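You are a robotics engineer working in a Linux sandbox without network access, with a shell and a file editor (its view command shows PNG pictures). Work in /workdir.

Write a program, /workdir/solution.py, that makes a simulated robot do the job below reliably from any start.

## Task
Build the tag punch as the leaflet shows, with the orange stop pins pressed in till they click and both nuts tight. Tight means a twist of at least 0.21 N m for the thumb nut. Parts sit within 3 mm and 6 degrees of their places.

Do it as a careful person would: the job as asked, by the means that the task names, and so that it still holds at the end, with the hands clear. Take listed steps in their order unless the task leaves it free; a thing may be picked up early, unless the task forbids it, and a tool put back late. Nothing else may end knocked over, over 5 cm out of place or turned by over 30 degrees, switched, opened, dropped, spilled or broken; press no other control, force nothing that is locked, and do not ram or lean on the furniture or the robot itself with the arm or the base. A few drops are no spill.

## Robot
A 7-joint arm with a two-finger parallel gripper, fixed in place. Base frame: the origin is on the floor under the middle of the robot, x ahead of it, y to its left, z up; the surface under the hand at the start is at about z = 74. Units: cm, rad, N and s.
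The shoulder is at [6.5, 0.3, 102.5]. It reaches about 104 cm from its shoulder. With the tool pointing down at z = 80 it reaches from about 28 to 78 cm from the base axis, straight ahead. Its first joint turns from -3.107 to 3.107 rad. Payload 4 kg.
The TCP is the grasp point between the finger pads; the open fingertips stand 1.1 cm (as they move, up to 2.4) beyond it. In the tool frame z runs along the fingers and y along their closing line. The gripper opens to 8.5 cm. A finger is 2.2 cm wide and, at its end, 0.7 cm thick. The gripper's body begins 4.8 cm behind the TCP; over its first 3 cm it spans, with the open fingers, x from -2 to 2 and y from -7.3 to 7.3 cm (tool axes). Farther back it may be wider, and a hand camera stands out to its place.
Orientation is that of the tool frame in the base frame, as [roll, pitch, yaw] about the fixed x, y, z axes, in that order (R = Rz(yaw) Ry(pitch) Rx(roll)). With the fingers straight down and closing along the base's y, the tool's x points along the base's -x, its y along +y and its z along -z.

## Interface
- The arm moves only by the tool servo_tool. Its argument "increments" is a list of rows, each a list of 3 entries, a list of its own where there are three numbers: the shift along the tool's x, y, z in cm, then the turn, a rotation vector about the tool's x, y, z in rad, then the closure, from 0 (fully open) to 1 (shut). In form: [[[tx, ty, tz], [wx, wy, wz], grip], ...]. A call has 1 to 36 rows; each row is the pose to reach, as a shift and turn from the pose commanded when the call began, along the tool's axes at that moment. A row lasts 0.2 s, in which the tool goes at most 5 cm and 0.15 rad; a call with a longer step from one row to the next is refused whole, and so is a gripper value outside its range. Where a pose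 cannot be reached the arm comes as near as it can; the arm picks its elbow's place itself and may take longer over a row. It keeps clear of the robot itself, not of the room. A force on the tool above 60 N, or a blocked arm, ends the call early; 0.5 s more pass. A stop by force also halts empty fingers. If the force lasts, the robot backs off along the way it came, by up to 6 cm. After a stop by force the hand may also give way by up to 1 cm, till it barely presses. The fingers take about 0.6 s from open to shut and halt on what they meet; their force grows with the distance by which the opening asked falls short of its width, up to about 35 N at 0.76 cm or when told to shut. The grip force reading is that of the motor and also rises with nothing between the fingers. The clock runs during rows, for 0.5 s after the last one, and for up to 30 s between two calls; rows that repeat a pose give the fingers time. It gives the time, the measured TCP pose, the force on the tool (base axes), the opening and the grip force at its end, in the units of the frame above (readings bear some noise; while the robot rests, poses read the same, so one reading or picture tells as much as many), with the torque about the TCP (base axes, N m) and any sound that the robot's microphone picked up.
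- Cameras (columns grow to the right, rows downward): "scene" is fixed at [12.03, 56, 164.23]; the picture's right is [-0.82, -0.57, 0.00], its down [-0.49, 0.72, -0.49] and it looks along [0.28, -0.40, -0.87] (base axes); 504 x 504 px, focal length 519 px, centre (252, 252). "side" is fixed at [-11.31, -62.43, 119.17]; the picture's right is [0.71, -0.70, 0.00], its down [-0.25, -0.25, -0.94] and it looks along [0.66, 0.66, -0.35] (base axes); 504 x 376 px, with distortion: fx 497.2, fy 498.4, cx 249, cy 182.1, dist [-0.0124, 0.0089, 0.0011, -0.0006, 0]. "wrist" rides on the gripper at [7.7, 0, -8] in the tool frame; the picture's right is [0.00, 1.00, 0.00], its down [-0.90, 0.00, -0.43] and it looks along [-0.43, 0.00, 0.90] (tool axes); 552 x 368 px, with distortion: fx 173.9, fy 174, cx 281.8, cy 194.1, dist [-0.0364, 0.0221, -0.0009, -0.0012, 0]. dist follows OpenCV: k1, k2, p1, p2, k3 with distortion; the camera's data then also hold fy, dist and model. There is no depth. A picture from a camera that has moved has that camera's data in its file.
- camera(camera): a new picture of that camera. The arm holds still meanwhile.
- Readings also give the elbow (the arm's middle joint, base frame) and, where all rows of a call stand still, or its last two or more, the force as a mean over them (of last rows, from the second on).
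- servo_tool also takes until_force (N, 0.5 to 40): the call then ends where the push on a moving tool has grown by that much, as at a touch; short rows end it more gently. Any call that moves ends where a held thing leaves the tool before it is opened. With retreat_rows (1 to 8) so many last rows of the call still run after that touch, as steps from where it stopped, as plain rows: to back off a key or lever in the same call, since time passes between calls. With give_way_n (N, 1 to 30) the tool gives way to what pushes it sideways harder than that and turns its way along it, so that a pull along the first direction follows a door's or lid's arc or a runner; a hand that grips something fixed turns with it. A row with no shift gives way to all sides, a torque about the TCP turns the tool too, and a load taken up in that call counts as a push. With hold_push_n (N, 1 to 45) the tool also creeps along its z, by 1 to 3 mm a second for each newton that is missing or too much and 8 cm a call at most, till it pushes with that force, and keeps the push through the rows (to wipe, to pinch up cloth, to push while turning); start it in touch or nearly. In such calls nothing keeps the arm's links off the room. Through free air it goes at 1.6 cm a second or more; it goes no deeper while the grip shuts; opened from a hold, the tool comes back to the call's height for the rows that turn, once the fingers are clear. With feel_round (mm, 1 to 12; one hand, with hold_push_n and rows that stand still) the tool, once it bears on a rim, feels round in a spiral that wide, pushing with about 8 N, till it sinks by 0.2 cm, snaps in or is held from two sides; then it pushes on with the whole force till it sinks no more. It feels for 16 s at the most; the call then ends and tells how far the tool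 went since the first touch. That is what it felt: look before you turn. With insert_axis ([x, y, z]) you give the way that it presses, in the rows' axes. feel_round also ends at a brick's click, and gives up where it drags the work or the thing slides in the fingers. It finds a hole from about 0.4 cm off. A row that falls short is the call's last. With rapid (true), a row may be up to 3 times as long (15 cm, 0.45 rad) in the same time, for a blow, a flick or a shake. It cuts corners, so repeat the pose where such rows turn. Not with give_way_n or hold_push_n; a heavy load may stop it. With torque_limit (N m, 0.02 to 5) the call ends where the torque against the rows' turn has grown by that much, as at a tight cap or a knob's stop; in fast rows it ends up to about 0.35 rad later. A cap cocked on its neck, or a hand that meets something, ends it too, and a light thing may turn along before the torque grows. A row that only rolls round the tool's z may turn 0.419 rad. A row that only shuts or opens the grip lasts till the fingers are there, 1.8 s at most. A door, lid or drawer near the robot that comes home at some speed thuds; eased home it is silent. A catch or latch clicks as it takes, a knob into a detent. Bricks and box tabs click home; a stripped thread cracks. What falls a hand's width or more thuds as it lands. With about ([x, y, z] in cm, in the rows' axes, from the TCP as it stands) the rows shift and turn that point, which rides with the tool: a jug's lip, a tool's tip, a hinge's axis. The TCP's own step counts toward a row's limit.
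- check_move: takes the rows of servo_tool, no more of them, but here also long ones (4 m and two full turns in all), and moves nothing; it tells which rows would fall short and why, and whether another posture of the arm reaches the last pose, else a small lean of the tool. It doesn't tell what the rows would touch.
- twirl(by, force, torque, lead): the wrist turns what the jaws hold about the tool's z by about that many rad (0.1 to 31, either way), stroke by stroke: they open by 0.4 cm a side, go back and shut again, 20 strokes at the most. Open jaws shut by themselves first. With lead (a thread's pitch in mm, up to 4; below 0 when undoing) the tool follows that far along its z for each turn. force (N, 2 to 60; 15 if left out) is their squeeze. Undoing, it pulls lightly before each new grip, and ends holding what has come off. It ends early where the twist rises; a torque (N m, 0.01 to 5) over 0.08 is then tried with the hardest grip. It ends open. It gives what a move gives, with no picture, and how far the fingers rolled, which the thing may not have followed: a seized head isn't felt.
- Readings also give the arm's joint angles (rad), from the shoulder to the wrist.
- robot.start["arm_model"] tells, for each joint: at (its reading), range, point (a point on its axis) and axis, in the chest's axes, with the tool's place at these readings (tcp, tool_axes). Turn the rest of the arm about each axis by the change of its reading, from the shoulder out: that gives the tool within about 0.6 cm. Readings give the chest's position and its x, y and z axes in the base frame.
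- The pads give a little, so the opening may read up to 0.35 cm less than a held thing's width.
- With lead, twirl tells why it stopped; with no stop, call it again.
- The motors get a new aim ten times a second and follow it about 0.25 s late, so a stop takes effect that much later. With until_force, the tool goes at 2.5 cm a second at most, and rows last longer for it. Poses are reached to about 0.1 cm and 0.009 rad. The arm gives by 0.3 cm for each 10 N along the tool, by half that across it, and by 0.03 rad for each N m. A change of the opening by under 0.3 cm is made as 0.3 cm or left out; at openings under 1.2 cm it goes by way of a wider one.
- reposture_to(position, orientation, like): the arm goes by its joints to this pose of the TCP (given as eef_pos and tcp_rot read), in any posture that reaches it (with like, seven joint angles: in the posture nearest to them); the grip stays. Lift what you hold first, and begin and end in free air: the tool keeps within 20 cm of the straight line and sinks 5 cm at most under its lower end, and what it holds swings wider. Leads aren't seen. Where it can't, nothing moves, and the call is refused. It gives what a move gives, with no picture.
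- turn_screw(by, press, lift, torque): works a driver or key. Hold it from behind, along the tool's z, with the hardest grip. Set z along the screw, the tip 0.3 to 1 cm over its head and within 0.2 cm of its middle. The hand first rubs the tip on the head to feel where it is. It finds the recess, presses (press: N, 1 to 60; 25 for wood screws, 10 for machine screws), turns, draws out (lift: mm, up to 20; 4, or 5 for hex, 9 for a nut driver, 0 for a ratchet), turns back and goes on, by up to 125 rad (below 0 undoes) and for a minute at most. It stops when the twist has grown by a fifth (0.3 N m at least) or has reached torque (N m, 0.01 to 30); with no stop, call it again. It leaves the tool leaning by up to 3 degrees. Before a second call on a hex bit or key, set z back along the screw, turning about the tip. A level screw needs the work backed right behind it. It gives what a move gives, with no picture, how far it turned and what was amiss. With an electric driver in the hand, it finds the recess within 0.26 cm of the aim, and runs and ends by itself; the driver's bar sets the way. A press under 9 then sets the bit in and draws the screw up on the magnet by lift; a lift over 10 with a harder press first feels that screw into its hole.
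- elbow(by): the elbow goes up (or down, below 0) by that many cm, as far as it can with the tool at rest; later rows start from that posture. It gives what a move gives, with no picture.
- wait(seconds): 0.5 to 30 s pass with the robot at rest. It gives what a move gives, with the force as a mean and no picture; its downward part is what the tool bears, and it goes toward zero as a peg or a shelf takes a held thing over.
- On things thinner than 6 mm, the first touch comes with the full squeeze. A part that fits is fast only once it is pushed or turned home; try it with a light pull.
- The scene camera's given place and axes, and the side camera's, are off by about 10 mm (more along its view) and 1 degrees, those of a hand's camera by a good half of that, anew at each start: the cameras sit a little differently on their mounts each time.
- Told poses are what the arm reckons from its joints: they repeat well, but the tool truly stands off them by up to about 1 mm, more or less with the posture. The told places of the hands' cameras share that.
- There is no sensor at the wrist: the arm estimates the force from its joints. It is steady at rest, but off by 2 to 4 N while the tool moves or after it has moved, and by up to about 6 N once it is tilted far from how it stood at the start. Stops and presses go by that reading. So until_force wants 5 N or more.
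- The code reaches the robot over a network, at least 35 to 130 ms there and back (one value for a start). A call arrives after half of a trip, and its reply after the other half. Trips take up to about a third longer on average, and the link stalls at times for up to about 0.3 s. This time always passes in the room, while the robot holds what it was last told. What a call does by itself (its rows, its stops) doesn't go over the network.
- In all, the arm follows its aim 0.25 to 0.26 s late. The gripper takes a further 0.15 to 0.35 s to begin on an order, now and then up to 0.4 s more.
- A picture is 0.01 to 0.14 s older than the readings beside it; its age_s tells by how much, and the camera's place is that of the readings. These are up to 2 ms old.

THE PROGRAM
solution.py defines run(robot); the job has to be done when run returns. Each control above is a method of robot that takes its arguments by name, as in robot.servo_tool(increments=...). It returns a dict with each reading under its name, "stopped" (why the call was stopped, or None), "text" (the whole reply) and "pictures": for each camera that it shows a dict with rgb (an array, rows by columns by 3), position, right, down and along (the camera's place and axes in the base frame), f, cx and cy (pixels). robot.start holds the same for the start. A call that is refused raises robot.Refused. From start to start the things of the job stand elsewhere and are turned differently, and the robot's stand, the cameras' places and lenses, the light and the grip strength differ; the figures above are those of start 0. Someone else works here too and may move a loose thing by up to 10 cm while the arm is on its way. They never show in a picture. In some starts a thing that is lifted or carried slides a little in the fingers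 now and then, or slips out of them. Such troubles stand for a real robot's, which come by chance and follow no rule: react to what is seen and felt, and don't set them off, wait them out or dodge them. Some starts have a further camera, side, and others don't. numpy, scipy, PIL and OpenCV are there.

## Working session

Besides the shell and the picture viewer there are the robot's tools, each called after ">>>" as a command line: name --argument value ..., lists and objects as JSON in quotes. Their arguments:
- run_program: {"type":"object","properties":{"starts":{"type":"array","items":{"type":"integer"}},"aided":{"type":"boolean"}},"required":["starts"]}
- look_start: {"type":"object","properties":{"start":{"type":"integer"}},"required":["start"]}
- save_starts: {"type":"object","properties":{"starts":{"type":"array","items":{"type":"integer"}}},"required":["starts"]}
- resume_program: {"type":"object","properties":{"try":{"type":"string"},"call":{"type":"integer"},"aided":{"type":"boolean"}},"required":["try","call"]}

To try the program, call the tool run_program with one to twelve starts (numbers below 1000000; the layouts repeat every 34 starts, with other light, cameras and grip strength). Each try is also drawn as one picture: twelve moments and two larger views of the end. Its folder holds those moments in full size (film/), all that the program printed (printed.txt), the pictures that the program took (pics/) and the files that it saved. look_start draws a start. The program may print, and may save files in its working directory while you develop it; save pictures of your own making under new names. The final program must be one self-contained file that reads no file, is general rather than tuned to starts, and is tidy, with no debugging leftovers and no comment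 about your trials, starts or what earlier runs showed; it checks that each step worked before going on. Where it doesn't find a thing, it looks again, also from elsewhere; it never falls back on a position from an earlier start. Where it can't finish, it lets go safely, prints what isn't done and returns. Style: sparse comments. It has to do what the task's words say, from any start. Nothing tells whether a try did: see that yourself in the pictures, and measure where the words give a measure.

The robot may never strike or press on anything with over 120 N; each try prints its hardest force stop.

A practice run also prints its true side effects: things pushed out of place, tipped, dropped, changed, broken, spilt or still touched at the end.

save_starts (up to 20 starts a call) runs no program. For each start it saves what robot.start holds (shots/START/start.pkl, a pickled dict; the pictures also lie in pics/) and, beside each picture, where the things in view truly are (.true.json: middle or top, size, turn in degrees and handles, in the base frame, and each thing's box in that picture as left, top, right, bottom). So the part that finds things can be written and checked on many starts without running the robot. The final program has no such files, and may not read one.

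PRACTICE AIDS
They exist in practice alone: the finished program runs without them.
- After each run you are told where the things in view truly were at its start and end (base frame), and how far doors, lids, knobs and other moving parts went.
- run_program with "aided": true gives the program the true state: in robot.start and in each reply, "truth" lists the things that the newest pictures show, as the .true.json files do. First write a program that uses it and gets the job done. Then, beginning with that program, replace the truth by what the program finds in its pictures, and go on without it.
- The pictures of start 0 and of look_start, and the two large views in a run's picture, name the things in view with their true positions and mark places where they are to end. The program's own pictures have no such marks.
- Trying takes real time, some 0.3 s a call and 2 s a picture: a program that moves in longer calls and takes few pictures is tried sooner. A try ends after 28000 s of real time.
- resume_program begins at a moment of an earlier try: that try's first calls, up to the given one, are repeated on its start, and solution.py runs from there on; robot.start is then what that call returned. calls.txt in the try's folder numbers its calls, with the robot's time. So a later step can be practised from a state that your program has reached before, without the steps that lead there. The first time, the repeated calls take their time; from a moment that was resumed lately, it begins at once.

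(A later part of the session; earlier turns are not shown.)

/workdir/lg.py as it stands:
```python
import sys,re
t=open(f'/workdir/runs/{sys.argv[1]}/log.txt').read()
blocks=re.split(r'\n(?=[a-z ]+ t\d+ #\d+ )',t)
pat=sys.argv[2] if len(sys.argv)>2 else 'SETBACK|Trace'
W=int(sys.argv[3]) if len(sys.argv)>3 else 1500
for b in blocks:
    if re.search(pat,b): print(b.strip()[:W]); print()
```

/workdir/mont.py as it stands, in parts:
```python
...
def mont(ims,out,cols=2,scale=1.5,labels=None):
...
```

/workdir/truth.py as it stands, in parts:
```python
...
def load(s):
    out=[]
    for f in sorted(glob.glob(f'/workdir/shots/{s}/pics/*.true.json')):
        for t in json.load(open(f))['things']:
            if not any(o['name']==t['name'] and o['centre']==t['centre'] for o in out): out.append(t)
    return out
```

```bash
cd /workdir && for s in 15 20; do echo "=== $s"; python3 lg.py 022_start$s 'hole punch t' 1300 | cut -c1-420; done
```

```text
=== 15
hole punch t464 #322 leads [(0.98, array([52.5, -7.1, 78.8])), (0.93, array([ 90. , -13.6,  76.3])), (0.92, array([40.5, -6.4, 75.8])), (0.92, array([41. , -0.1, 75.3])), (0.92, array([68.8,  5.4, 75.3])), (0.91, array([69. ,  1.9, 75.3])), (0.9, array([69.3, -1.9, 75.3])), (0.9, array([41.5, -9.9, 79.3]))]

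  search at [44.8 -4.6 75.1] #323
   made out 0.56 [49.3  2.3 73.9] -> 0.02 [49.27  2.43 74.63] [-0.98 -0.01 -0.21]
   made out 0.54 [ 40.2 -10.4  76.4] -> 0.41 [ 40.45 -10.57  76.08] [0.14 0.93 0.34]
   made out 0.51 [49.  -5.  73.9] -> 0.24 [48.71 -5.25 74.51] [-0.17 -0.98  0.1 ]

  search at [52.5 -7.1 78.8] #331
   made out 0.81 [ 48.1 -14.1  77.4] -> 0.38 [ 48.27 -14.29  75.92] [ 0.97  0.12 -0.21]
   made out 0.50 [52.4 -7.2 78.4] -> 0.34 [52.59 -7.03 78.32] [-0. -0.  1.]
   made out 0.40 [49.  -8.9 74.9] -> 0.58 [48.63 -8.7  75.73] [ 0.98 -0.02 -0.2 ]

  search at [40.5 -6.4 75.8] #339
   made out 0.49 [ 39.7 -12.2  74.9] -> 0.22 [ 40.38 -12.34  76.15] [-0.1  -0.98  0.17]
   made out 0.43 [40.4 -2.3 76.4] -> 0.27 [40.98 -2.58 76.23] [ 0.04 -1.   -0.  ]
   made out 0.41 [39.8 -9.8 75.4] -> 0.40 [ 40.52 -10.01  76.01] [0.08 1.   0.03]

  search at [41.  -0.1 75.3] #347
   made out 0.50 [40.  -7.1 75.4] -> 0.43 [40.37 -6.97 76.18] [ 0.07  1.   -0.01]
   made out 0.41 [40.3

hole punch t570 #390 at [73.2  9.7 76.3] lean 0.6/-1.1 along -0.5 gap 0.70 twist -0.0 [0.82 [-0.   -0.08  0.04]] [0.76 [-0.    0.02 -0.  ]] [0.67 [-0.    0.12  0.02]] 
  SETBACK #400 the fingers did not get the hole punch ['mean force: [0.83, 1.85, 1.08]']

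hole punch t586 #400 base [0.82, 0.81] [45.429 -4.646 74.002] 1.512
   pin block 0.91;   head plate 0.99 0.50;   hole punch 0.92 0.58 0.39;   washer 0.96 0.91 0.54;   thumb nut 1.00 0.96 0.23;clutter 994
base[0.82 [0.   0.02] -0.001] mount [ 0.693 -0.208 -0.282] [ 0.01   0.001 -0.001]
leads [(1.09, array([88.6, 12.7, 74.8])), (1.09, array([84.9, 14.7, 79.3])), (1.09, array([85.9, 14.2, 78.8])), (1.08, array([87.4, 13.4, 76.8])), (1.06, array([89.9, 12.2, 74.3])), (1.05, array([93.9, 10.9, 75.3])), (1.04, array([92.6, 11.4, 75.8])), (1.04, array([91.6, 11.9, 76.3]))]

  search at [ 72.8 -21.6  78.3] #431
   made out 0.65 [ 73.3 -22.1  74.9] -> 0.39 [ 73.12 -21.67  75.52] [ 0.37 -0.83 -0.41]
   made out 0.57 [ 70.3 -17.3  74.4] -> 0.31 [ 70.79 -17.48  74.57] [0.04 1.   0.08]
   made out 0.56 [ 70.9 -22.3  74.9] -> 0.74 [ 71.02 -22.1   74.46] [ 0.08 -1.   -0.04]
   made out 0.65 [ 73.3 -22.1  74.9] -> 0.39 [ 73.12 -21.67  75.52] [ 0.37 -0.83 -0.41]
   made out 0.57 [ 70.3 -17.3  74.4] -> 0.32 [ 70.79 -17.49  74.57] [0.04 1.   0.07]
   made out 0.56 [ 70.9 -22.3  74.9] -> 0.27 [ 71.02 -22.1   74.45] [ 0.08 -1.   -0.04]

  search at [ 69.7 -29.2  78.3] #439
   made out 0.89 [ 69.6 -29.3  78.4] -> 0.94 [ 69.68 -29.25  78.32] [-0.  0.  1.]
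unwind [-0.26, 1.288, 0.918, 0.41, -0.864, 1.59

hole punch t722 #476 
  SETBACK #476 no hole punch lies where the fingers can take it []

hole punch t722 #476 base [0.8, 0.8] [45.42  -4.653 73.998] 1.51
   pin block 0.93;   head plate 0.96 0.49;   hole punch 0.54 0.44;   washer 0.92 0.91 0.56;   thumb nut 1.00 0.96;clutter 953
base[0.80 [0. 0.] -0.000] mount [ 0.693 -0.208 -0.282] [ 0.01   0.001 -0.001]
leads [(1.05, array([ 72.3, -20.8,  79.3])), (1.04, array([ 71.5, -19.8,  79.8])), (0.93, array([70. , -8.1, 75.3])), (0.92, array([ 70.5, -14.6,  74.8])), (0.92, array([41.5,  4.9, 76.3])), (0.9, array([93.5,  7.4, 74.8])), (0.9, array([ 71.5, -21.1,  77.8])), (0.9, array([ 70.3, -13.6,  75.3]))]

  search at [ 71.  -22.1  74.5] #508
   made out 0.67 [ 72.6 -22.3  76.4] -> 0.50 [ 72.49 -21.96  76.7 ] [-0.45 -0.8  -0.39]
   made out 0.60 [ 73.6 -22.5  78.4] -> 0.59 [ 73.95 -22.22  77.68] [ 0.05 -1.   -0.08]
   made out 0.46 [ 71.2 -22.5  75.4] -> 0.79 [ 71.   -22.09  74.47] [ 0.05 -1.   -0.07]

  SETBACK #516 no hole punch lies where the fingers can take it []

hole punch t795 #516 base [0.84, 0.85] [45.431 -4.668 73.997] 1.511
   pin block 0.92;   head plate 0.99 0.53;   hole punch 0.46 0.39;   washer 0.92 0.89 0.51;   thumb nut 1.00 0.97;clutter 1031
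base[0.82 [0.02 0.02] -0.000] mount [ 0.693 -0.208 -0.282] [ 0.01   0.001 -0.001]
leads [(1.02, array([ 92.3, -12.6,  74.3])), (0.98, array([70.3, -5.1, 74.8])), (0.97, array([70. , -1.6, 74.8])), (0.95, array([70.5, -8.1, 74.3])), (0.93, array([ 40.5, -13.6,  76.3])), (0.93, array([ 71.5, -20.8,  78.3])), (0.92, array([ 70.5, -15.1,  74.8])), (0.92, array([69.5,  8.9, 74.8]))]

  search at [ 71.  -22.1  74.5] #548
   made out 0.64 [ 72.4 -22.   74.4] -> 0.29 [ 70.9  -21.91  74.45] [-0.32  0.03 -0.95]
   made out 0.60 [ 74.2 -22.3  79.4] -> 0.51 [ 73.99 -22.18  79.27] [-0.23 -0.96  0.17]
   made out 0.58 [ 73.  -22.5  77.4] -> 0.64 [ 72.73 -22.22  77.25] [-0.21 -0.97  0.15]
at [ 73.7 -18.   76.6] lean 0.7/0.8 along 0.7 gap 0.70 twist -1.2 [0.54 [-0.04 -0.01 -0.13]] [0.45 [ 0.01 -0.01 -0.03]] [0.41 [ 0.09 -0.    0.13]] 
  SETBACK #565 the hole punch is not where it was seen []

hole punch t888 #565 base [0.83, 0.82] [45.431 -4.653 74.007] 1.511
   pin block 0.91;   head plate 0.99 0.53;   hole punch 0.47 0.41;   washer 0.94 0.94 0.44;   thumb nut 1.00 0.96;clutter 1079
base[0.81 [0.02 0.02] -0.001] mount [ 0.693 -0.208 -0.282] [ 0.01   0.001 -0.001]
leads [(1.05, array([90.5, 12.5, 74.3])), (1.04, array([87.5, 13.8, 75.8])), (1.04, array([69.7,  9.3, 75.3])), (1.01, array([89.5, 13. , 74.8])), (1.01, array([88.2, 13.5, 75.3])), (0.99, array([92.7, 11.8, 74.8])), (0.99, array([91.7, 12.3, 75.3])), (0.98, array([69.7,  3.8, 75.8]))]

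  search at [ 72.7 -22.2  77.2] #596
   made out 0.68 [ 73.7 -21.7  74.4] -> 0.44 [ 73.48 -21.63  75.06] [-0.37 -0.91  0.16]
   made out 0.58 [ 74.4 -22.2  77.9] -> 0.33 [ 74.09 -22.22  78.09] [ 0.56 -0.78 -0.27]
   made out 0.52 [ 75.5 -22.   78.9] -> 0.34 [ 75.41 -21.77  78.93] [-0.  0.  1.]

  search at [69.7  3.8 75.8] #604
   made out 0.60 [69.3 10.7 74.4] -> 0.49 [69.65 10.7  75.32] [-0.01  0.98  0.22]
   made out 0.56 [63.   9.2 75.4] -> 0.32 [63.16  9.29 75.46] [ 0.    0.91 -0.41]
   made out 0.56 [62.7  7.7 74.4] -> 0.33 [62.73  8.19 75.  ] [ 0.52  0.85 -0.1 ]

  search at [69.7  9.3 75.3] #612
   made out 0.65 [63.8  8.6 77.4] -> 0.40 [63.4   8.53 76.49] [0.06 0.98 0.19]
   made out 0.55 [63.3  7.8 75.4] -> 0.44 [63

hole punch t994 #628 base [0.84, 0.84] [45.412 -4.637 74.012] 1.511
   pin block 0.93;   head plate 0.96 0.48;   hole punch 0.97 0.42;   washer 0.93 0.90 0.54;   thumb nut 0.99 0.96;clutter 963
base[0.81 [-0.01 -0.  ] -0.000] mount [ 0.693 -0.208 -0.282] [ 0.01   0.001 -0.001]
unwind [-0.838, 0.609, -1.012, 1.847, 0.597, 1.026, 1.665]
at [ 27.6 -15.7  74. ] lean 0.0/0.0 along 0.0 gap 0.70 twist 0.1 [1.00 [ 0.01 -0.02 -0.  ]] [1.00 [ 0.01 -0.   -0.  ]] [0.92 [-0.    0.01 -0.  ]] open 1.28 held [-0.01  0.    0.01]
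  spin 5.50 twist 0.7 hold[0.89 [-0.07  0.01  0.  ] [ 0.002 -0.006  0.   ] | 0.91 [-0.07  0.   -0.02] -0.01] base[0.86 [-0.  0.] -0.000] (-0.7 -0.1 -2.4 F0)->4.94 F[-0.  1.  2.] (-0.6 -0.1 -2.7 F1)->4.15 F[-2. -3.  1.] seen[1.00 0.81 [ 0.   -0.   -0.09]]

=== 20
hole punch t457 #327 leads [(1.13, array([71.5, 56.3, 74.3])), (1.08, array([71.3, 55.3, 74.8])), (1.04, array([56. , 79.8, 77.3])), (1.03, array([47.5, 74.8, 79.3])), (1.02, array([27.8, 37.3, 76.3])), (0.99, array([50.8, 77.1, 79.8])), (0.98, array([49.5, 51.8, 74.8])), (0.97, array([31.5, 41.6, 74.8]))]

  search at [36.3 32.6 75.1] #328
   made out 0.64 [41.  25.6 78.4] -> 0.72 [40.95 25.98 78.29] [-0.62 -0.78 -0.08]
at [43.6 29.4 78.6] lean 0.6/-1.1 along -0.5 gap 0.70 twist 0.1 [0.57 [ 0.03 -0.01 -0.01]] [0.50 [ 0.06 -0.04 -0.26]] [0.43 [ 0.03 -0.01 -0.04]] 
  SETBACK #344 the hole punch is not where it was seen []

hole punch t486 #344 unwind [-0.747, 0.822, -1.939, 1.841, -2.421, -1.084, 2.698]
base [0.84, 0.83] [36.658 33.024 73.99 ] 2.443
   pin block 0.93 0.09;   head plate 0.99 0.48;   hole punch 0.99 0.97 0.47 0.30;   washer 0.88 0.88 0.48;   thumb nut 1.00 1.00;clutter 3076
base[0.83 [0.01 0.01] 0.000] mount [-0.362 -0.455  0.388] [-0.004  0.002 -0.002]
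leads [(1.23, array([47.7, 73.7, 78.3])), (1.04, array([49.9, 73.7, 74.8])), (1.01, array([34.4, 66.5, 79.3])), (1.01, array([33.9, 65. , 77.3])), (1.0, array([35.9, 63. , 74.3])), (0.98, array([38.9, 60.5, 74.3])), (0.95, array([55.4, 46.7, 74.3])), (0.95, array([34.4, 62.7, 78.3]))]

  search at [27.9 28.8 78.3] #378
   made out 0.92 [22.3 25.6 78.4] -> 0.92 [22.24 25.69 78.33] [ 0. -0.  1.]
   made out 0.91 [27.8 28.7 78.4] -> 0.89 [27.93 28.84 78.33] [-0.  0.  1.]
   made out 0.63 [26.3 35.8 76.4] -> 0.34 [26.39 35.85 75.45] [-0.6  -0.73 -0.32]
   made out 0.45 [27.8 28.7 78.9] -> 0.35 [27.93 28.84 78.33] [0. 0. 1.]
   made out 0.32 [22.3 25.6 78.4] -> 0.36 [22.24 25.69 78.33] [ 0. -0.  1.]

  search at [22.3 25.7 78.3] #386
   made out 0.43 [18.4 22.  74.4] -> 0.08 [18.54 22.06 74.52] [-0.62  0.67 -0.41]
   made out 0.23 [23.1 18.7 75.9] -> 0.14 [23.03 18.95 76.  ] [-0.68  0.71  0.18]
   made out 0.22 [19.3 25.3 79.4] -> 0.14 [19

hole punch t665 #446 at [22.2 25.7 74. ] lean 0.0/0.0 along 0.0 gap 0.70 twist 0.0 [0.94 [ 0.01  0.01 -0.  ]] [0.97 [-0.01 -0.   -0.  ]] [0.89 [-0.   -0.01 -0.  ]] open 1.29 held [0.   0.   0.04]
  spin 4.71 twist 0.0 hold[0.82 [-0.1  -0.06  0.  ] [-0.015  0.006 -0.   ] | 0.84 [-0.15 -0.07 -0.07] 0.01] base[0.82 [-0.02  0.04] -0.000] (0.1 -0.0 -2.9 F2)->4.92 F[-1. -0.  3.] (-0.2 -0.1 -2.4 F1)->4.11 F[-0. -0.  3.] seen[1.00 0.81 [ 0.05  0.   -0.14]]

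hole punch t695 #470 
  SETBACK #470 no hole punch lies where the fingers can take it []

hole punch t695 #470 base [0.83, 0.83] [36.671 33.009 73.999] 2.444
   pin block 0.94 0.11;   head plate 0.98 0.29;   hole punch 0.46 0.47;   washer 0.88 0.83 0.45;   thumb nut 1.00 0.98;clutter 3168
base[0.82 [0.02 0.  ] -0.000] mount [-0.362 -0.455  0.388] [-0.004  0.002 -0.002]
leads [(1.07, array([70.9, 53.6, 79.3])), (1.06, array([71.4, 55.6, 77.3])), (1.04, array([71.4, 54.8, 78.8])), (1.03, array([50.6, 50.6, 74.8])), (1.01, array([71.9, 56.8, 76.8])), (1.01, array([53.9, 47.8, 74.8])), (0.97, array([48.6, 52.6, 74.8])), (0.97, array([33.9, 66.3, 77.8]))]

  search at [48.6 52.3 74.6] #501
   made out 0.63 [41.6 57.9 77.4] -> 0.49 [41.24 57.91 77.57] [-0.62 -0.75  0.22]
   made out 0.61 [55.6 46.2 74.4] -> 0.56 [55.68 46.31 75.13] [ 0.69 -0.63 -0.36]
   made out 0.55 [41.6 57.  73.9] -> -0.03 [41.5  57.11 73.97] [-0.73 -0.65 -0.2 ]

  search at [53.9 47.8 74.8] #509
   made out 0.89 [60.8 42.3 75.9] -> 0.80 [61.19 41.82 74.97] [-0.62 -0.76  0.19]
   made out 0.57 [47.  53.3 75.9] -> 0.48 [47.07 53.46 75.24] [ 0.7  -0.63 -0.34]
   made out 0.53 [58.4 43.5 74.9] -> 0.48 [58.49 44.01 75.7 ] [ 0.72 -0.66 -0.22]

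  search at [70.9 53.6 79.3] #517
   made out 0.13 [75.6 46.6 73.9] -> 0.02 [75.09 47.23 73.57] [-0.82 -0.57 -0.03]

  search at [33.9 66.3 77.8] #525
   made out 0.70

hole punch t799 #533 base [0.83, 0.83] [36.683 33.003 73.995] 2.444
   pin block 0.92 0.10;   head plate 0.99 0.45;   hole punch 0.54 0.54;   washer 0.92 0.83 0.36;   thumb nut 0.99 0.98;clutter 3224
base[0.81 [0.04 0.  ] -0.001] mount [-0.362 -0.455  0.388] [-0.004  0.002 -0.002]
leads [(1.04, array([55. , 80.3, 79.3])), (0.98, array([48.5, 75.1, 76.8])), (0.98, array([54.8, 47.1, 74.8])), (0.94, array([49.8, 75.6, 75.3])), (0.93, array([53. , 48.3, 74.8])), (0.93, array([27.3, 34.8, 74.3])), (0.92, array([51.8, 76.8, 76.3])), (0.92, array([44.5, 56.1, 74.3]))]

  search at [36.3 32.6 75.1] #565
   made out 0.62 [41.  25.6 78.4] -> 0.64 [41.06 25.91 78.06] [-0.65 -0.76 -0.09]
at [43.9 29.2 78.4] lean 0.2/-1.4 along -0.3 gap 0.70 twist 0.2 [0.62 [ 0.3  -0.19 -0.54]] [0.65 [ 0.29 -0.22 -0.33]] [0.64 [ 0.02 -0.02 -0.03]] 
  SETBACK #583 the fingers did not get the hole punch ['mean force: [-0.87, -1.88, 0.52]']

hole punch t886 #583 base [0.82, 0.82] [36.655 33.019 73.998] 2.444
   pin block 0.93 0.10;   head plate 0.99 0.47;   hole punch 0.48 0.27;   washer 0.90 0.90 0.47;   thumb nut 1.00 1.00 0.39;clutter 3064
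base[0.82 [-0.  0.] -0.000] mount [-0.362 -0.455  0.388] [-0.004  0.002 -0.002]
leads [(1.12, array([34.8, 66.2, 79.8])), (1.11, array([34.3, 64.7, 77.8])), (1.07, array([50.1, 73.7, 74.8])), (1.07, array([47.6, 73.7, 78.8])), (1.03, array([39.3, 59.9, 74.8])), (0.99, array([34.6, 63.4, 78.3])), (0.97, array([56.6, 45.7, 74.3])), (0.95, array([47.8, 53.2, 74.3]))]

  search at [41.1 25.9 78.1] #615
   made out 0.52 [34.1 27.9 75.4] -> 0.28 [34.66 28.72 76.12] [ 0.82 -0.57 -0.02]
   made out 0.46 [42.9 32.9 75.4] -> 0.72 [42.57 32.73 75.88] [0.64 0.76 0.1 ]
   made out 0.46 [40.8 23.1 75.9] -> 0.45 [41.   23.42 75.72] [ 0.82 -0.56 -0.13]

  search at [56.6 45.7 74.3] #623
   made out 0.67 [49.6 50.7 74.9] -> 0.36 [49.87 50.62 75.78] [ 0.77 -0.62 -0.12]
   made out 0.54 [63.5 39.6 73.9] -> 0.26 [63.5  40.19 74.7 ] [-1.    0.02  0.07]
   made out 0.49 [57.5 44.4 74.9] -> 0.70 [57.67 44.86 74.72] [-0.71  0.71  0.04]

  SETBACK #631 no hole punch lies where the fingers can take it []

hole punch t972 #631 base [0.82, 0.82] [36.661 33.021 73.996] 2.444
   pin block 0.91 0.10;   head plate 0.98 0.14;   hole punch 0.43 0.47;   washer 0.89 0.85 0.60;   thumb nut 1.00 0.96;clutter 3141
base[0.80 [0.02 0.01] -0.001] mount [-0.362 -0.455  0.388] [-0.004  0.002 -0.002]
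leads [(1.04, array([72.2, 57.1, 77.8])), (1.03, array([71.9, 55.1, 79.8])), (1.0, array([26.4, 35.9, 75.8])), (1.0, array([71.2, 53.6, 79.3])), (0.99, array([62.4, 40.9, 74.8])), (0.99, array([53.2, 48.4, 74.8])), (0.99, array([28.4, 34.6, 77.8])), (0.96, array([33.4, 65.6, 76.3]))]

  search at [57.7 44.9 74.7] #662
   made out 0.53 [50.7 49.9 75.9] -> 0.55 [51.17 49.69 76.77] [-0.74 -0.66 -0.12]
   made out 0.52 [64.6 38.6 73.9] -> 0.44 [64.74 38.9  74.84] [ 0.69 -0.61 -0.39]
   made out 0.44 [64.6 40.  77.4] -> 0.56 [64.8  39.42 76.04] [-0.18 -0.89  0.43]

  search at [53.2 48.4 74.8] #670
   made out 0.68 [60.1 43.2 77.4] -> 0.59 [60.43 43.03 77.07] [-0.63 -0.74  0.24]
   made out 0.53 [46.3 53.2 74.4] -> 0.10 [46.46 53.76 74.15] [ 0.09  0.11 -0.99]
   made out 0.47 [60.1 42.4 74.4] -> 0.52 [60.3  42.7  74.75] [-0.69  0.56 -0.46]

  search at [62.4 40.9 74.8] #678
   made out 0.80 [69.4 44.1 77.4] -> 0.72 [69.44 44.73 76.64] [ 0.86 -0.51 -0.08]

  SETBACK #686 no hole punch lies where the fingers c

hole punch t1069 #686 base [0.83, 0.83] [36.67  33.011 74.006] 2.444
   pin block 0.91 0.11;   head plate 0.97 0.40;   hole punch 0.92 0.50;   washer 0.90 0.84 0.51;   thumb nut 0.99 0.98;clutter 3190
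base[0.80 [0.02 0.01] 0.000] mount [-0.362 -0.455  0.388] [-0.004  0.002 -0.002]
leads [(1.06, array([50.2, 51. , 74.8])), (1.04, array([51.9, 76.7, 74.3])), (0.99, array([53.4, 77.7, 75.8])), (0.99, array([49.9, 76.5, 79.3])), (0.97, array([48.2, 75.2, 78.3])), (0.96, array([55.9, 46.5, 74.3])), (0.94, array([60.2, 43. , 74.3])), (0.93, array([57.9, 44.2, 75.3]))]

  search at [50.8 76.1 78.3] #719

  search at [69.4 44.7 76.6] #727
   made out 0.68 [66.3 41.  73.9] -> 0.60 [66.7  41.3  74.49] [ 0.76 -0.64 -0.1 ]
   made out 0.68 [64.5 38.8 73.9] -> 0.74 [64.77 39.01 74.51] [ 0.83 -0.56 -0.01]

  SETBACK #735 no hole punch lies where the fingers can take it []

hole punch t1157 #735 base [0.82, 0.81] [36.675 33.021 74.002] 2.443
   pin block 0.92 0.10;   head plate 0.99 0.47;   hole punch 0.31 0.26;   washer 0.91 0.87 0.46;   thumb nut 1.00 1.00;clutter 3083
base[0.79 [0.01 0.01] 0.000] mount [-0.362 -0.455  0.388] [-0.004  0.002 -0.002]
leads [(1.02, array([48. , 53. , 74.3])), (0.98, array([54.5, 47.5, 74.3])), (0.97, array([52. , 49.8, 74.3])), (0.97, array([49.5, 51.3, 74.8])), (0.96, array([39.5, 59.8, 74.8])), (0.91, array([42.3, 58. , 74.3])), (0.9, array([42.5, 15.3, 79.3])), (0.89, array([58. , 44.5, 74.8]))]

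  search at [64.8 39.  74.5] #767
   made out 0.70 [66.5 40.4 78.4] -> 0.60 [66.2  40.24 77.47] [ 0.46 -0.86  0.22]
   made out 0.64 [65.7 40.3 74.4] -> 0.58 [65.6  40.25 74.73] [ 0.67 -0.43 -0.6 ]
   made out 0.60 [57.8 43.7 73.9] -> 0.45 [58.38 43.79 74.5 ] [ 0.77 -0.63 -0.03]

  search at [54.5 47.5 74.3] #775
   made out 0.74 [61.5 42.2 77.4] -> 0.46 [61.49 41.97 76.57] [-0.72  0.68  0.14]
   made out 0.67 [47.5 52.1 74.4] -> 0.00 [47.24 52.41 74.57] [ 0.19 -0.97  0.14]
   made out 0.47 [52.3 49.5 77.4] -> 0.58 [52.14 49.39 77.48] [-0.69 -0.69  0.21]

  search at [58.  44.5 74.8] #783
   made out 0.59 [65.  38.7 74.9] -> 0.38 [64.97 38.89 74.62] [ 0.84 -0.52  0.16]
   made out 0.55 [51.  50.  77.4] -> 0.52 [50.92 49.9

hole punch t1345 #844 base [0.84, 0.84] [36.658 33.024 73.994] 2.444
   pin block 0.92 0.09;   head plate 0.99 0.30;   hole punch 0.55 0.59;   washer 0.89 0.84 0.43;   thumb nut 0.99 1.00;clutter 3159
base[0.82 [-0.    0.01] -0.001] mount [-0.362 -0.455  0.388] [-0.004  0.002 -0.002]
leads [(1.15, array([71.2, 54. , 79.8])), (1.1, array([72.5, 58. , 78.3])), (1.08, array([71.5, 55.2, 78.3])), (1.0, array([51. , 50. , 75.3])), (0.98, array([73. , 60.2, 76.3])), (0.98, array([57.8, 44.5, 74.8])), (0.98, array([71.8, 56.5, 77.8])), (0.97, array([46. , 29.2, 76.3]))]

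  search at [38.  49.  78.3] #875
   made out 0.79 [40.2 52.4 74.4] -> 0.42 [40.37 52.56 74.49] [-0.53 -0.85 -0.02]
   made out 0.50 [43.8 56.  73.9] -> 0.63 [43.89 56.34 74.32] [-0.54 -0.62 -0.57]

  SETBACK #883 no hole punch lies where the fingers can take it []

END real 2341 s, calls 884
```

```bash
cd /workdir && for s in 15 19 20; do echo "=== $s"; head -4 runs/022_start$s/log.txt | cut -c1-420; done; grep -h "END" runs/022_*/log.txt; cat pic.py sn.py rp.py replay.py
```

```text
=== 15

die button t0 #0 unwind [-0.164, 0.545, -0.86, 1.192, 0.403, 1.573, 2.524]
base [0.94, 0.56, 0.36, 0.37, 0.28, 0.25, 0.25, 0.24, 0.21, 0.22] [45.433 -4.668 73.987] 1.51
   pin block 0.91;   die plate 1.00 0.60;   stripper plate 1.00;   punch plate 0.82 0.09;   head plate 0.96 0.51;   die button 0.82 0.80 0.79 0.35;   stop pin 0.88 0.87 0.19;   spacer collar 0.96 0.95 0.46;   rubber spring 0.98 0.95 0.43;   hole punch 0.97 0.95 0.50 0.44;   washer 0.91 0.90 0.41;   thumb nut 1.00 0.96;clutter 640
=== 19

die button t0 #0 base [0.48, 0.94, 0.24, 0.27, 0.28, 0.23, 0.28, 0.23, 0.25, 0.23] [29.737 38.692 73.989] -2.431
   pin block 0.91;   die plate 0.99 0.50;   stripper plate 0.99;   punch plate 0.87 0.19;   head plate 0.99 0.17;   die button 0.83 0.79 0.78 0.41;   stop pin 0.88 0.85;   spacer collar 0.97 0.93 0.41;   rubber spring 0.97 0.94 0.37;   hole punch 0.97 0.98 0.90 0.60;   washer 0.92 0.86 0.35;   thumb nut 1.00 0.80 0.34;clutter 1901
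base[0.95 [-0.02  0.04] -0.000] mount [-0.358 -0.238  0.046] [ 0.01   0.003 -0.003]
=== 20

die button t0 #0 base [0.93, 0.51, 0.34, 0.32, 0.21, 0.21, 0.23, 0.28, 0.27, 0.25] [36.729 32.961 73.987] 2.441
   pin block 0.91 0.11;   die plate 1.00 0.49;   stripper plate 1.00;   punch plate 0.87 0.33;   head plate 0.98 0.44;   die button 0.83 0.82 0.79 0.50;   stop pin 0.88 0.86;   spacer collar 0.98 0.97 0.41;   rubber spring 0.94 0.93 0.40;   hole punch 0.99 0.98 0.55 0.59;   washer 0.89 0.84 0.30;   thumb nut 0.98 0.98;clutter 2838
base[0.92 [0.1  0.01] 0.002] mount [-0.362 -0.455  0.388] [-0.004  0.002 -0.002]
END real 3784 s, calls 608
END real 3782 s, calls 658
END real 3795 s, calls 780
END real 4230 s, calls 896
END real 2192 s, calls 849
END real 3590 s, calls 620
END real 3779 s, calls 713
END real 2341 s, calls 884
END real 3642 s, calls 704
END real 3801 s, calls 737
import sys,pickle,cv2,numpy as np,mont
# pic.py RUN cols scale idx... : wrist pictures at (1-based) call numbers, nearest picture at or after
run=sys.argv[1]; cols=int(sys.argv[2]); sc=float(sys.argv[3])
st,tape=pickle.load(open(f'/workdir/runs/{run}/tape.pkl','rb'))
ims=[]
for a in sys.argv[4:]:
    crop=None
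    if '@' in a: a,c=a.split('@'); crop=[int(x) for x in c.split(',')]
    i=int(a)-1
    while isinstance(tape[i][2],tuple) or not tape[i][2]['pictures']: i+=1
    p=list(tape[i][2]['pictures'].values())[0]
    im=cv2.imdecode(p['rgb'],1)[...,::-1].copy()
    if crop:
        x,y,w=crop; im=cv2.resize(im[max(y-w//3,0):y+w//3,max(x-w//2,0):x+w//2],(552,368),interpolation=cv2.INTER_CUBIC)
    cv2.putText(im,str(i+1),(4,18),0,.6,(0,255,255),2); ims.append(im)
mont.mont(ims,'/workdir/v/o.png',cols,sc)
import sys,pickle,mont
s=pickle.load(open(f'/workdir/runs/{sys.argv[1]}/snaps.pkl','rb'))
a,b=(int(sys.argv[2]),int(sys.argv[3])) if len(sys.argv)>3 else (0,999)
sc=float(sys.argv[4]) if len(sys.argv)>4 else 1
mont.mont(s[a:b],'/workdir/v/o.png',int(10/sc),sc)
# replay a run with its own code; record every base fit & hold fit with inputs
from replay import *
import sys
run=sys.argv[1]; m=module(run); f=Fake(run); ev=[]
P=lambda p:(p.p.copy(),p.R.copy())
J={}
init=m.Job.__init__
def i2(s,r): init(s,r); J['j']=s
m.Job.__init__=i2
def state():
    j=J['j']; b=j.bench
    return dict(n=f.i,mount=P(j.camera.mount),to_hand=P(j.camera.to_hand),base=b.base and P(b.base.pose),leaflet=b.leaflet and P(b.leaflet.pose),outline=b.outline,clutter=b.clutter,held=j.held and (j.held.kind.name,P(j.held.pose)),opening=j.arm.opening,fitted=[(t.kind.name,P(t.pose)) for t in b.fitted],loose=[(t.kind.name,P(t.pose)) for t in b.loose],hand=P(j.arm.pose),F=j.arm.force)
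m.snap=lambda *a:None
m.note=lambda *a,**k:None
lk=m._look
def l2(s,*a):
    v=lk(s,*a); v.n=f.i; ev.append(dict(state(),load=bool(a and len(a[0])))); return v
m.Camera.look=l2
f.stop=int(sys.argv[2]) if len(sys.argv)>2 else None
try: m._run(f)
except Done as e: print('done',e)
pickle.dump({e['n']:e for e in ev},open(f'v/st_{run}.pkl','wb'))
import pickle,cv2,numpy as np,os,sys,types,io
class Done(BaseException): pass
class Fake:
    class Refused(Exception): pass
    def __init__(s,run,stop=None):
        s.start,s.tape=pickle.load(open(f'/workdir/runs/{run}/tape.pkl','rb')); s.i=0; s.stop=stop
    def reply(s,i):
        r=dict(s.tape[i][2]); r['pictures']={c:{**p,'rgb':cv2.imdecode(p['rgb'],1)} for c,p in r['pictures'].items()}; return r
    def __getattr__(s,name):
        def call(**k):
            if s.i>=len(s.tape) or s.i==s.stop or s.tape[s.i][0]!=name: raise Done((s.i,name))
            s.i+=1
            if isinstance(s.tape[s.i-1][2],tuple): raise s.Refused(*s.tape[s.i-1][2])
            return s.reply(s.i-1)
        return call
def module(run,own=True):
    os.makedirs('/tmp/rp',exist_ok=True); src=open(f'/workdir/runs/{run}/solution.py' if own else '/workdir/solution.py').read()
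    os.chdir('/tmp/rp'); m=types.ModuleType('sol'); sys.modules['sol']=m; exec(compile(src,'sol','exec'),m.__dict__); os.chdir('/workdir'); return m
```

View /workdir/runs/022_start20/film.png

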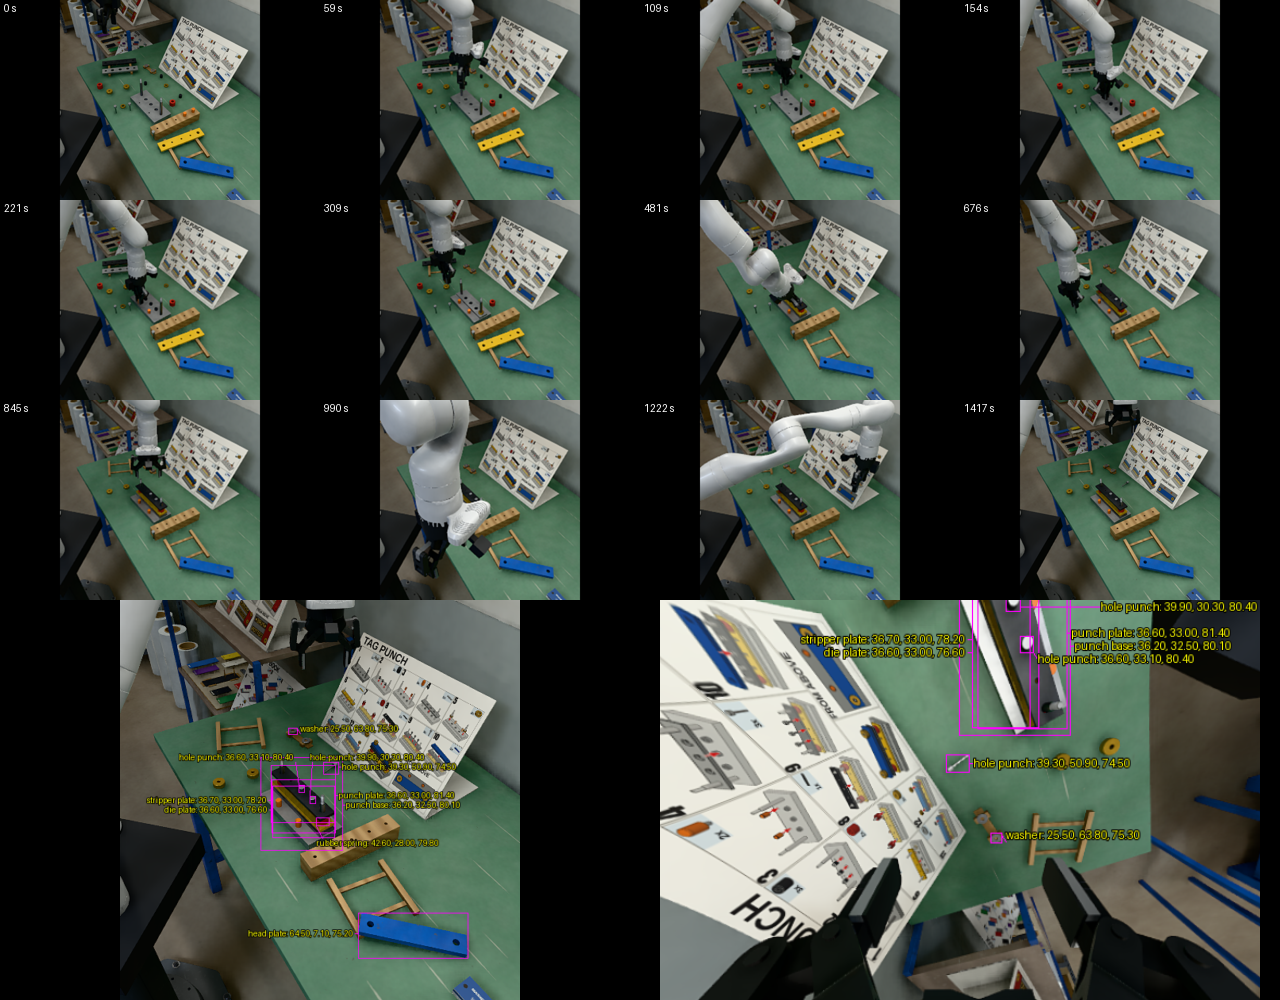

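```bash
cd /workdir && python3 lg.py 022_start20 'hole punch t1157' 4000 | cut -c1-300 | tail -22; python3 - <<'E'
import truth
for s in range(34):
    T=truth.load(s)
    print(s,[ (t['name'][:5],[round(x,1) for x in t['centre']]) for t in T if t['name']=='hole punch' and abs(t['centre'][2]-76.4)>.1], [ (t['name'][:5],round(t['centre'][2],1)) for t in T if (t['name'],round(t['centre'][2],1)) not in [('hole punch',76.4),('punch base',80.1),('die plate',75.6),('stripper plate',75.6),('punch plate',75.6),('die button',74.9),('spacer collar',74.4),('rubber spring',75.2),('washer',75.3)] and t['name']!='head plate'])
E
cat truth.py; ls shots/20 shots/20/pics
```

```text
   made out 0.55 [51.  50.  77.4] -> 0.52 [50.92 49.96 77.07] [-0.75 -0.65 -0.12]
   made out 0.50 [61.4 41.1 74.4] -> 0.48 [61.5  41.69 74.67] [ 0.69 -0.59 -0.42]

  search at [48.  53.  74.3] #791
   made out 0.74 [41.2 57.7 74.4] -> -0.03 [41.21 58.28 74.09] [-0.62 -0.77 -0.12]
   made out 0.62 [55.  47.2 75.9] -> 0.83 [54.85 47.05 74.95] [-0.63 -0.75  0.2 ]
   made out 0.54 [53.2 47.8 74.4] -> 0.46 [53.56 48.29 75.  ] [-0.49  0.05 -0.87]

  search at [39.5 59.8 74.8] #799
   made out 0.81 [46.5 53.8 74.4] -> 0.50 [46.54 54.   75.21] [ 0.73 -0.6  -0.34]
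   made out 0.61 [32.5 66.7 73.9] -> 0.27 [32.69 66.72 75.2 ] [-0.9   0.4   0.16]
   made out 0.52 [42.7 56.4 73.9] -> 0.28 [42.99 56.99 74.57] [ 0.76 -0.64 -0.12]

  search at [42.5 15.3 79.3] #807
   made out 0.74 [42.3 15.2 78.9] -> 0.87 [42.49 15.37 78.85] [-0.11 -0.07  0.99]
unwind [-0.408, 1.112, -1.433, 1.913, 1.169, 1.306, 1.178]
at [43.  15.7 74.6] lean 0.0/-0.2 along -0.0 gap 0.70 twist -0.1 [0.90 [-0.01 -0.02 -0.01]] [0.89 [-0.1  -0.05 -0.01]] [0.78 [-0.04  0.13  0.02]] open 1.29 held [0.02 0.   0.02]

  set down at [38. 49. 74.] tilt 0.0 twist 0.0 hold[0.74 [-0.08  0.    0.  ] [-0.003 -0.005 -0.   ] | 0.91 [-0.37 -0.    0.04] 0.06] down -0.04 F[-1. -1.  9.]
at [38. 49. 74.] lean 0.0/0.0 along 0.0 gap 0.70 twist 0.0 [0.29 [0.34 0.45 0.  ]] 
  SETBACK #844 the hole punch is not where it was seen []

0 [] []
1 [] []
2 [] []
3 [] []
4 [] []
5 [] []
6 [] []
7 [] []
8 [] []
9 [] []
10 [] []
11 [] []
12 [] []
13 [] []
14 [] []
15 [] []
16 [] []
17 [] []
18 [] []
19 [] []
20 [('hole ', [42.5, 15.4, 77.0])] [('hole ', 77.0)]
21 [] []
22 [] []
23 [] []
24 [] []
25 [] []
26 [] []
27 [] []
28 [] []
29 [] []
30 [] []
31 [] []
32 [] []
33 [] []
import json,glob
def load(s):
    out=[]
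    for f in sorted(glob.glob(f'/workdir/shots/{s}/pics/*.true.json')):
        for t in json.load(open(f))['things']:
            if not any(o['name']==t['name'] and o['centre']==t['centre'] for o in out): out.append(t)
    return out
shots/20:
pics
start.pkl

shots/20/pics:
000_scene.json
000_scene.png
000_scene.true.json
000_side.json
000_side.png
000_side.true.json
000_wrist.json
000_wrist.png
000_wrist.true.json
```

```bash
cd /workdir && python3 - <<'E'
import pickle,cv2,numpy as np,mont
ims=[]
for s in (20,15):
    st=pickle.load(open(f'shots/{s}/start.pkl','rb'))
    for c in ('scene','wrist'):
        im=np.asarray(st['pictures'][c]['rgb'])[...,::-1].copy(); ims.append(cv2.resize(im,None,fx=1.3,fy=1.3,interpolation=cv2.INTER_CUBIC))
mont.mont(ims,'v/o.png',2,1)
E
```

```text
(no output)
```

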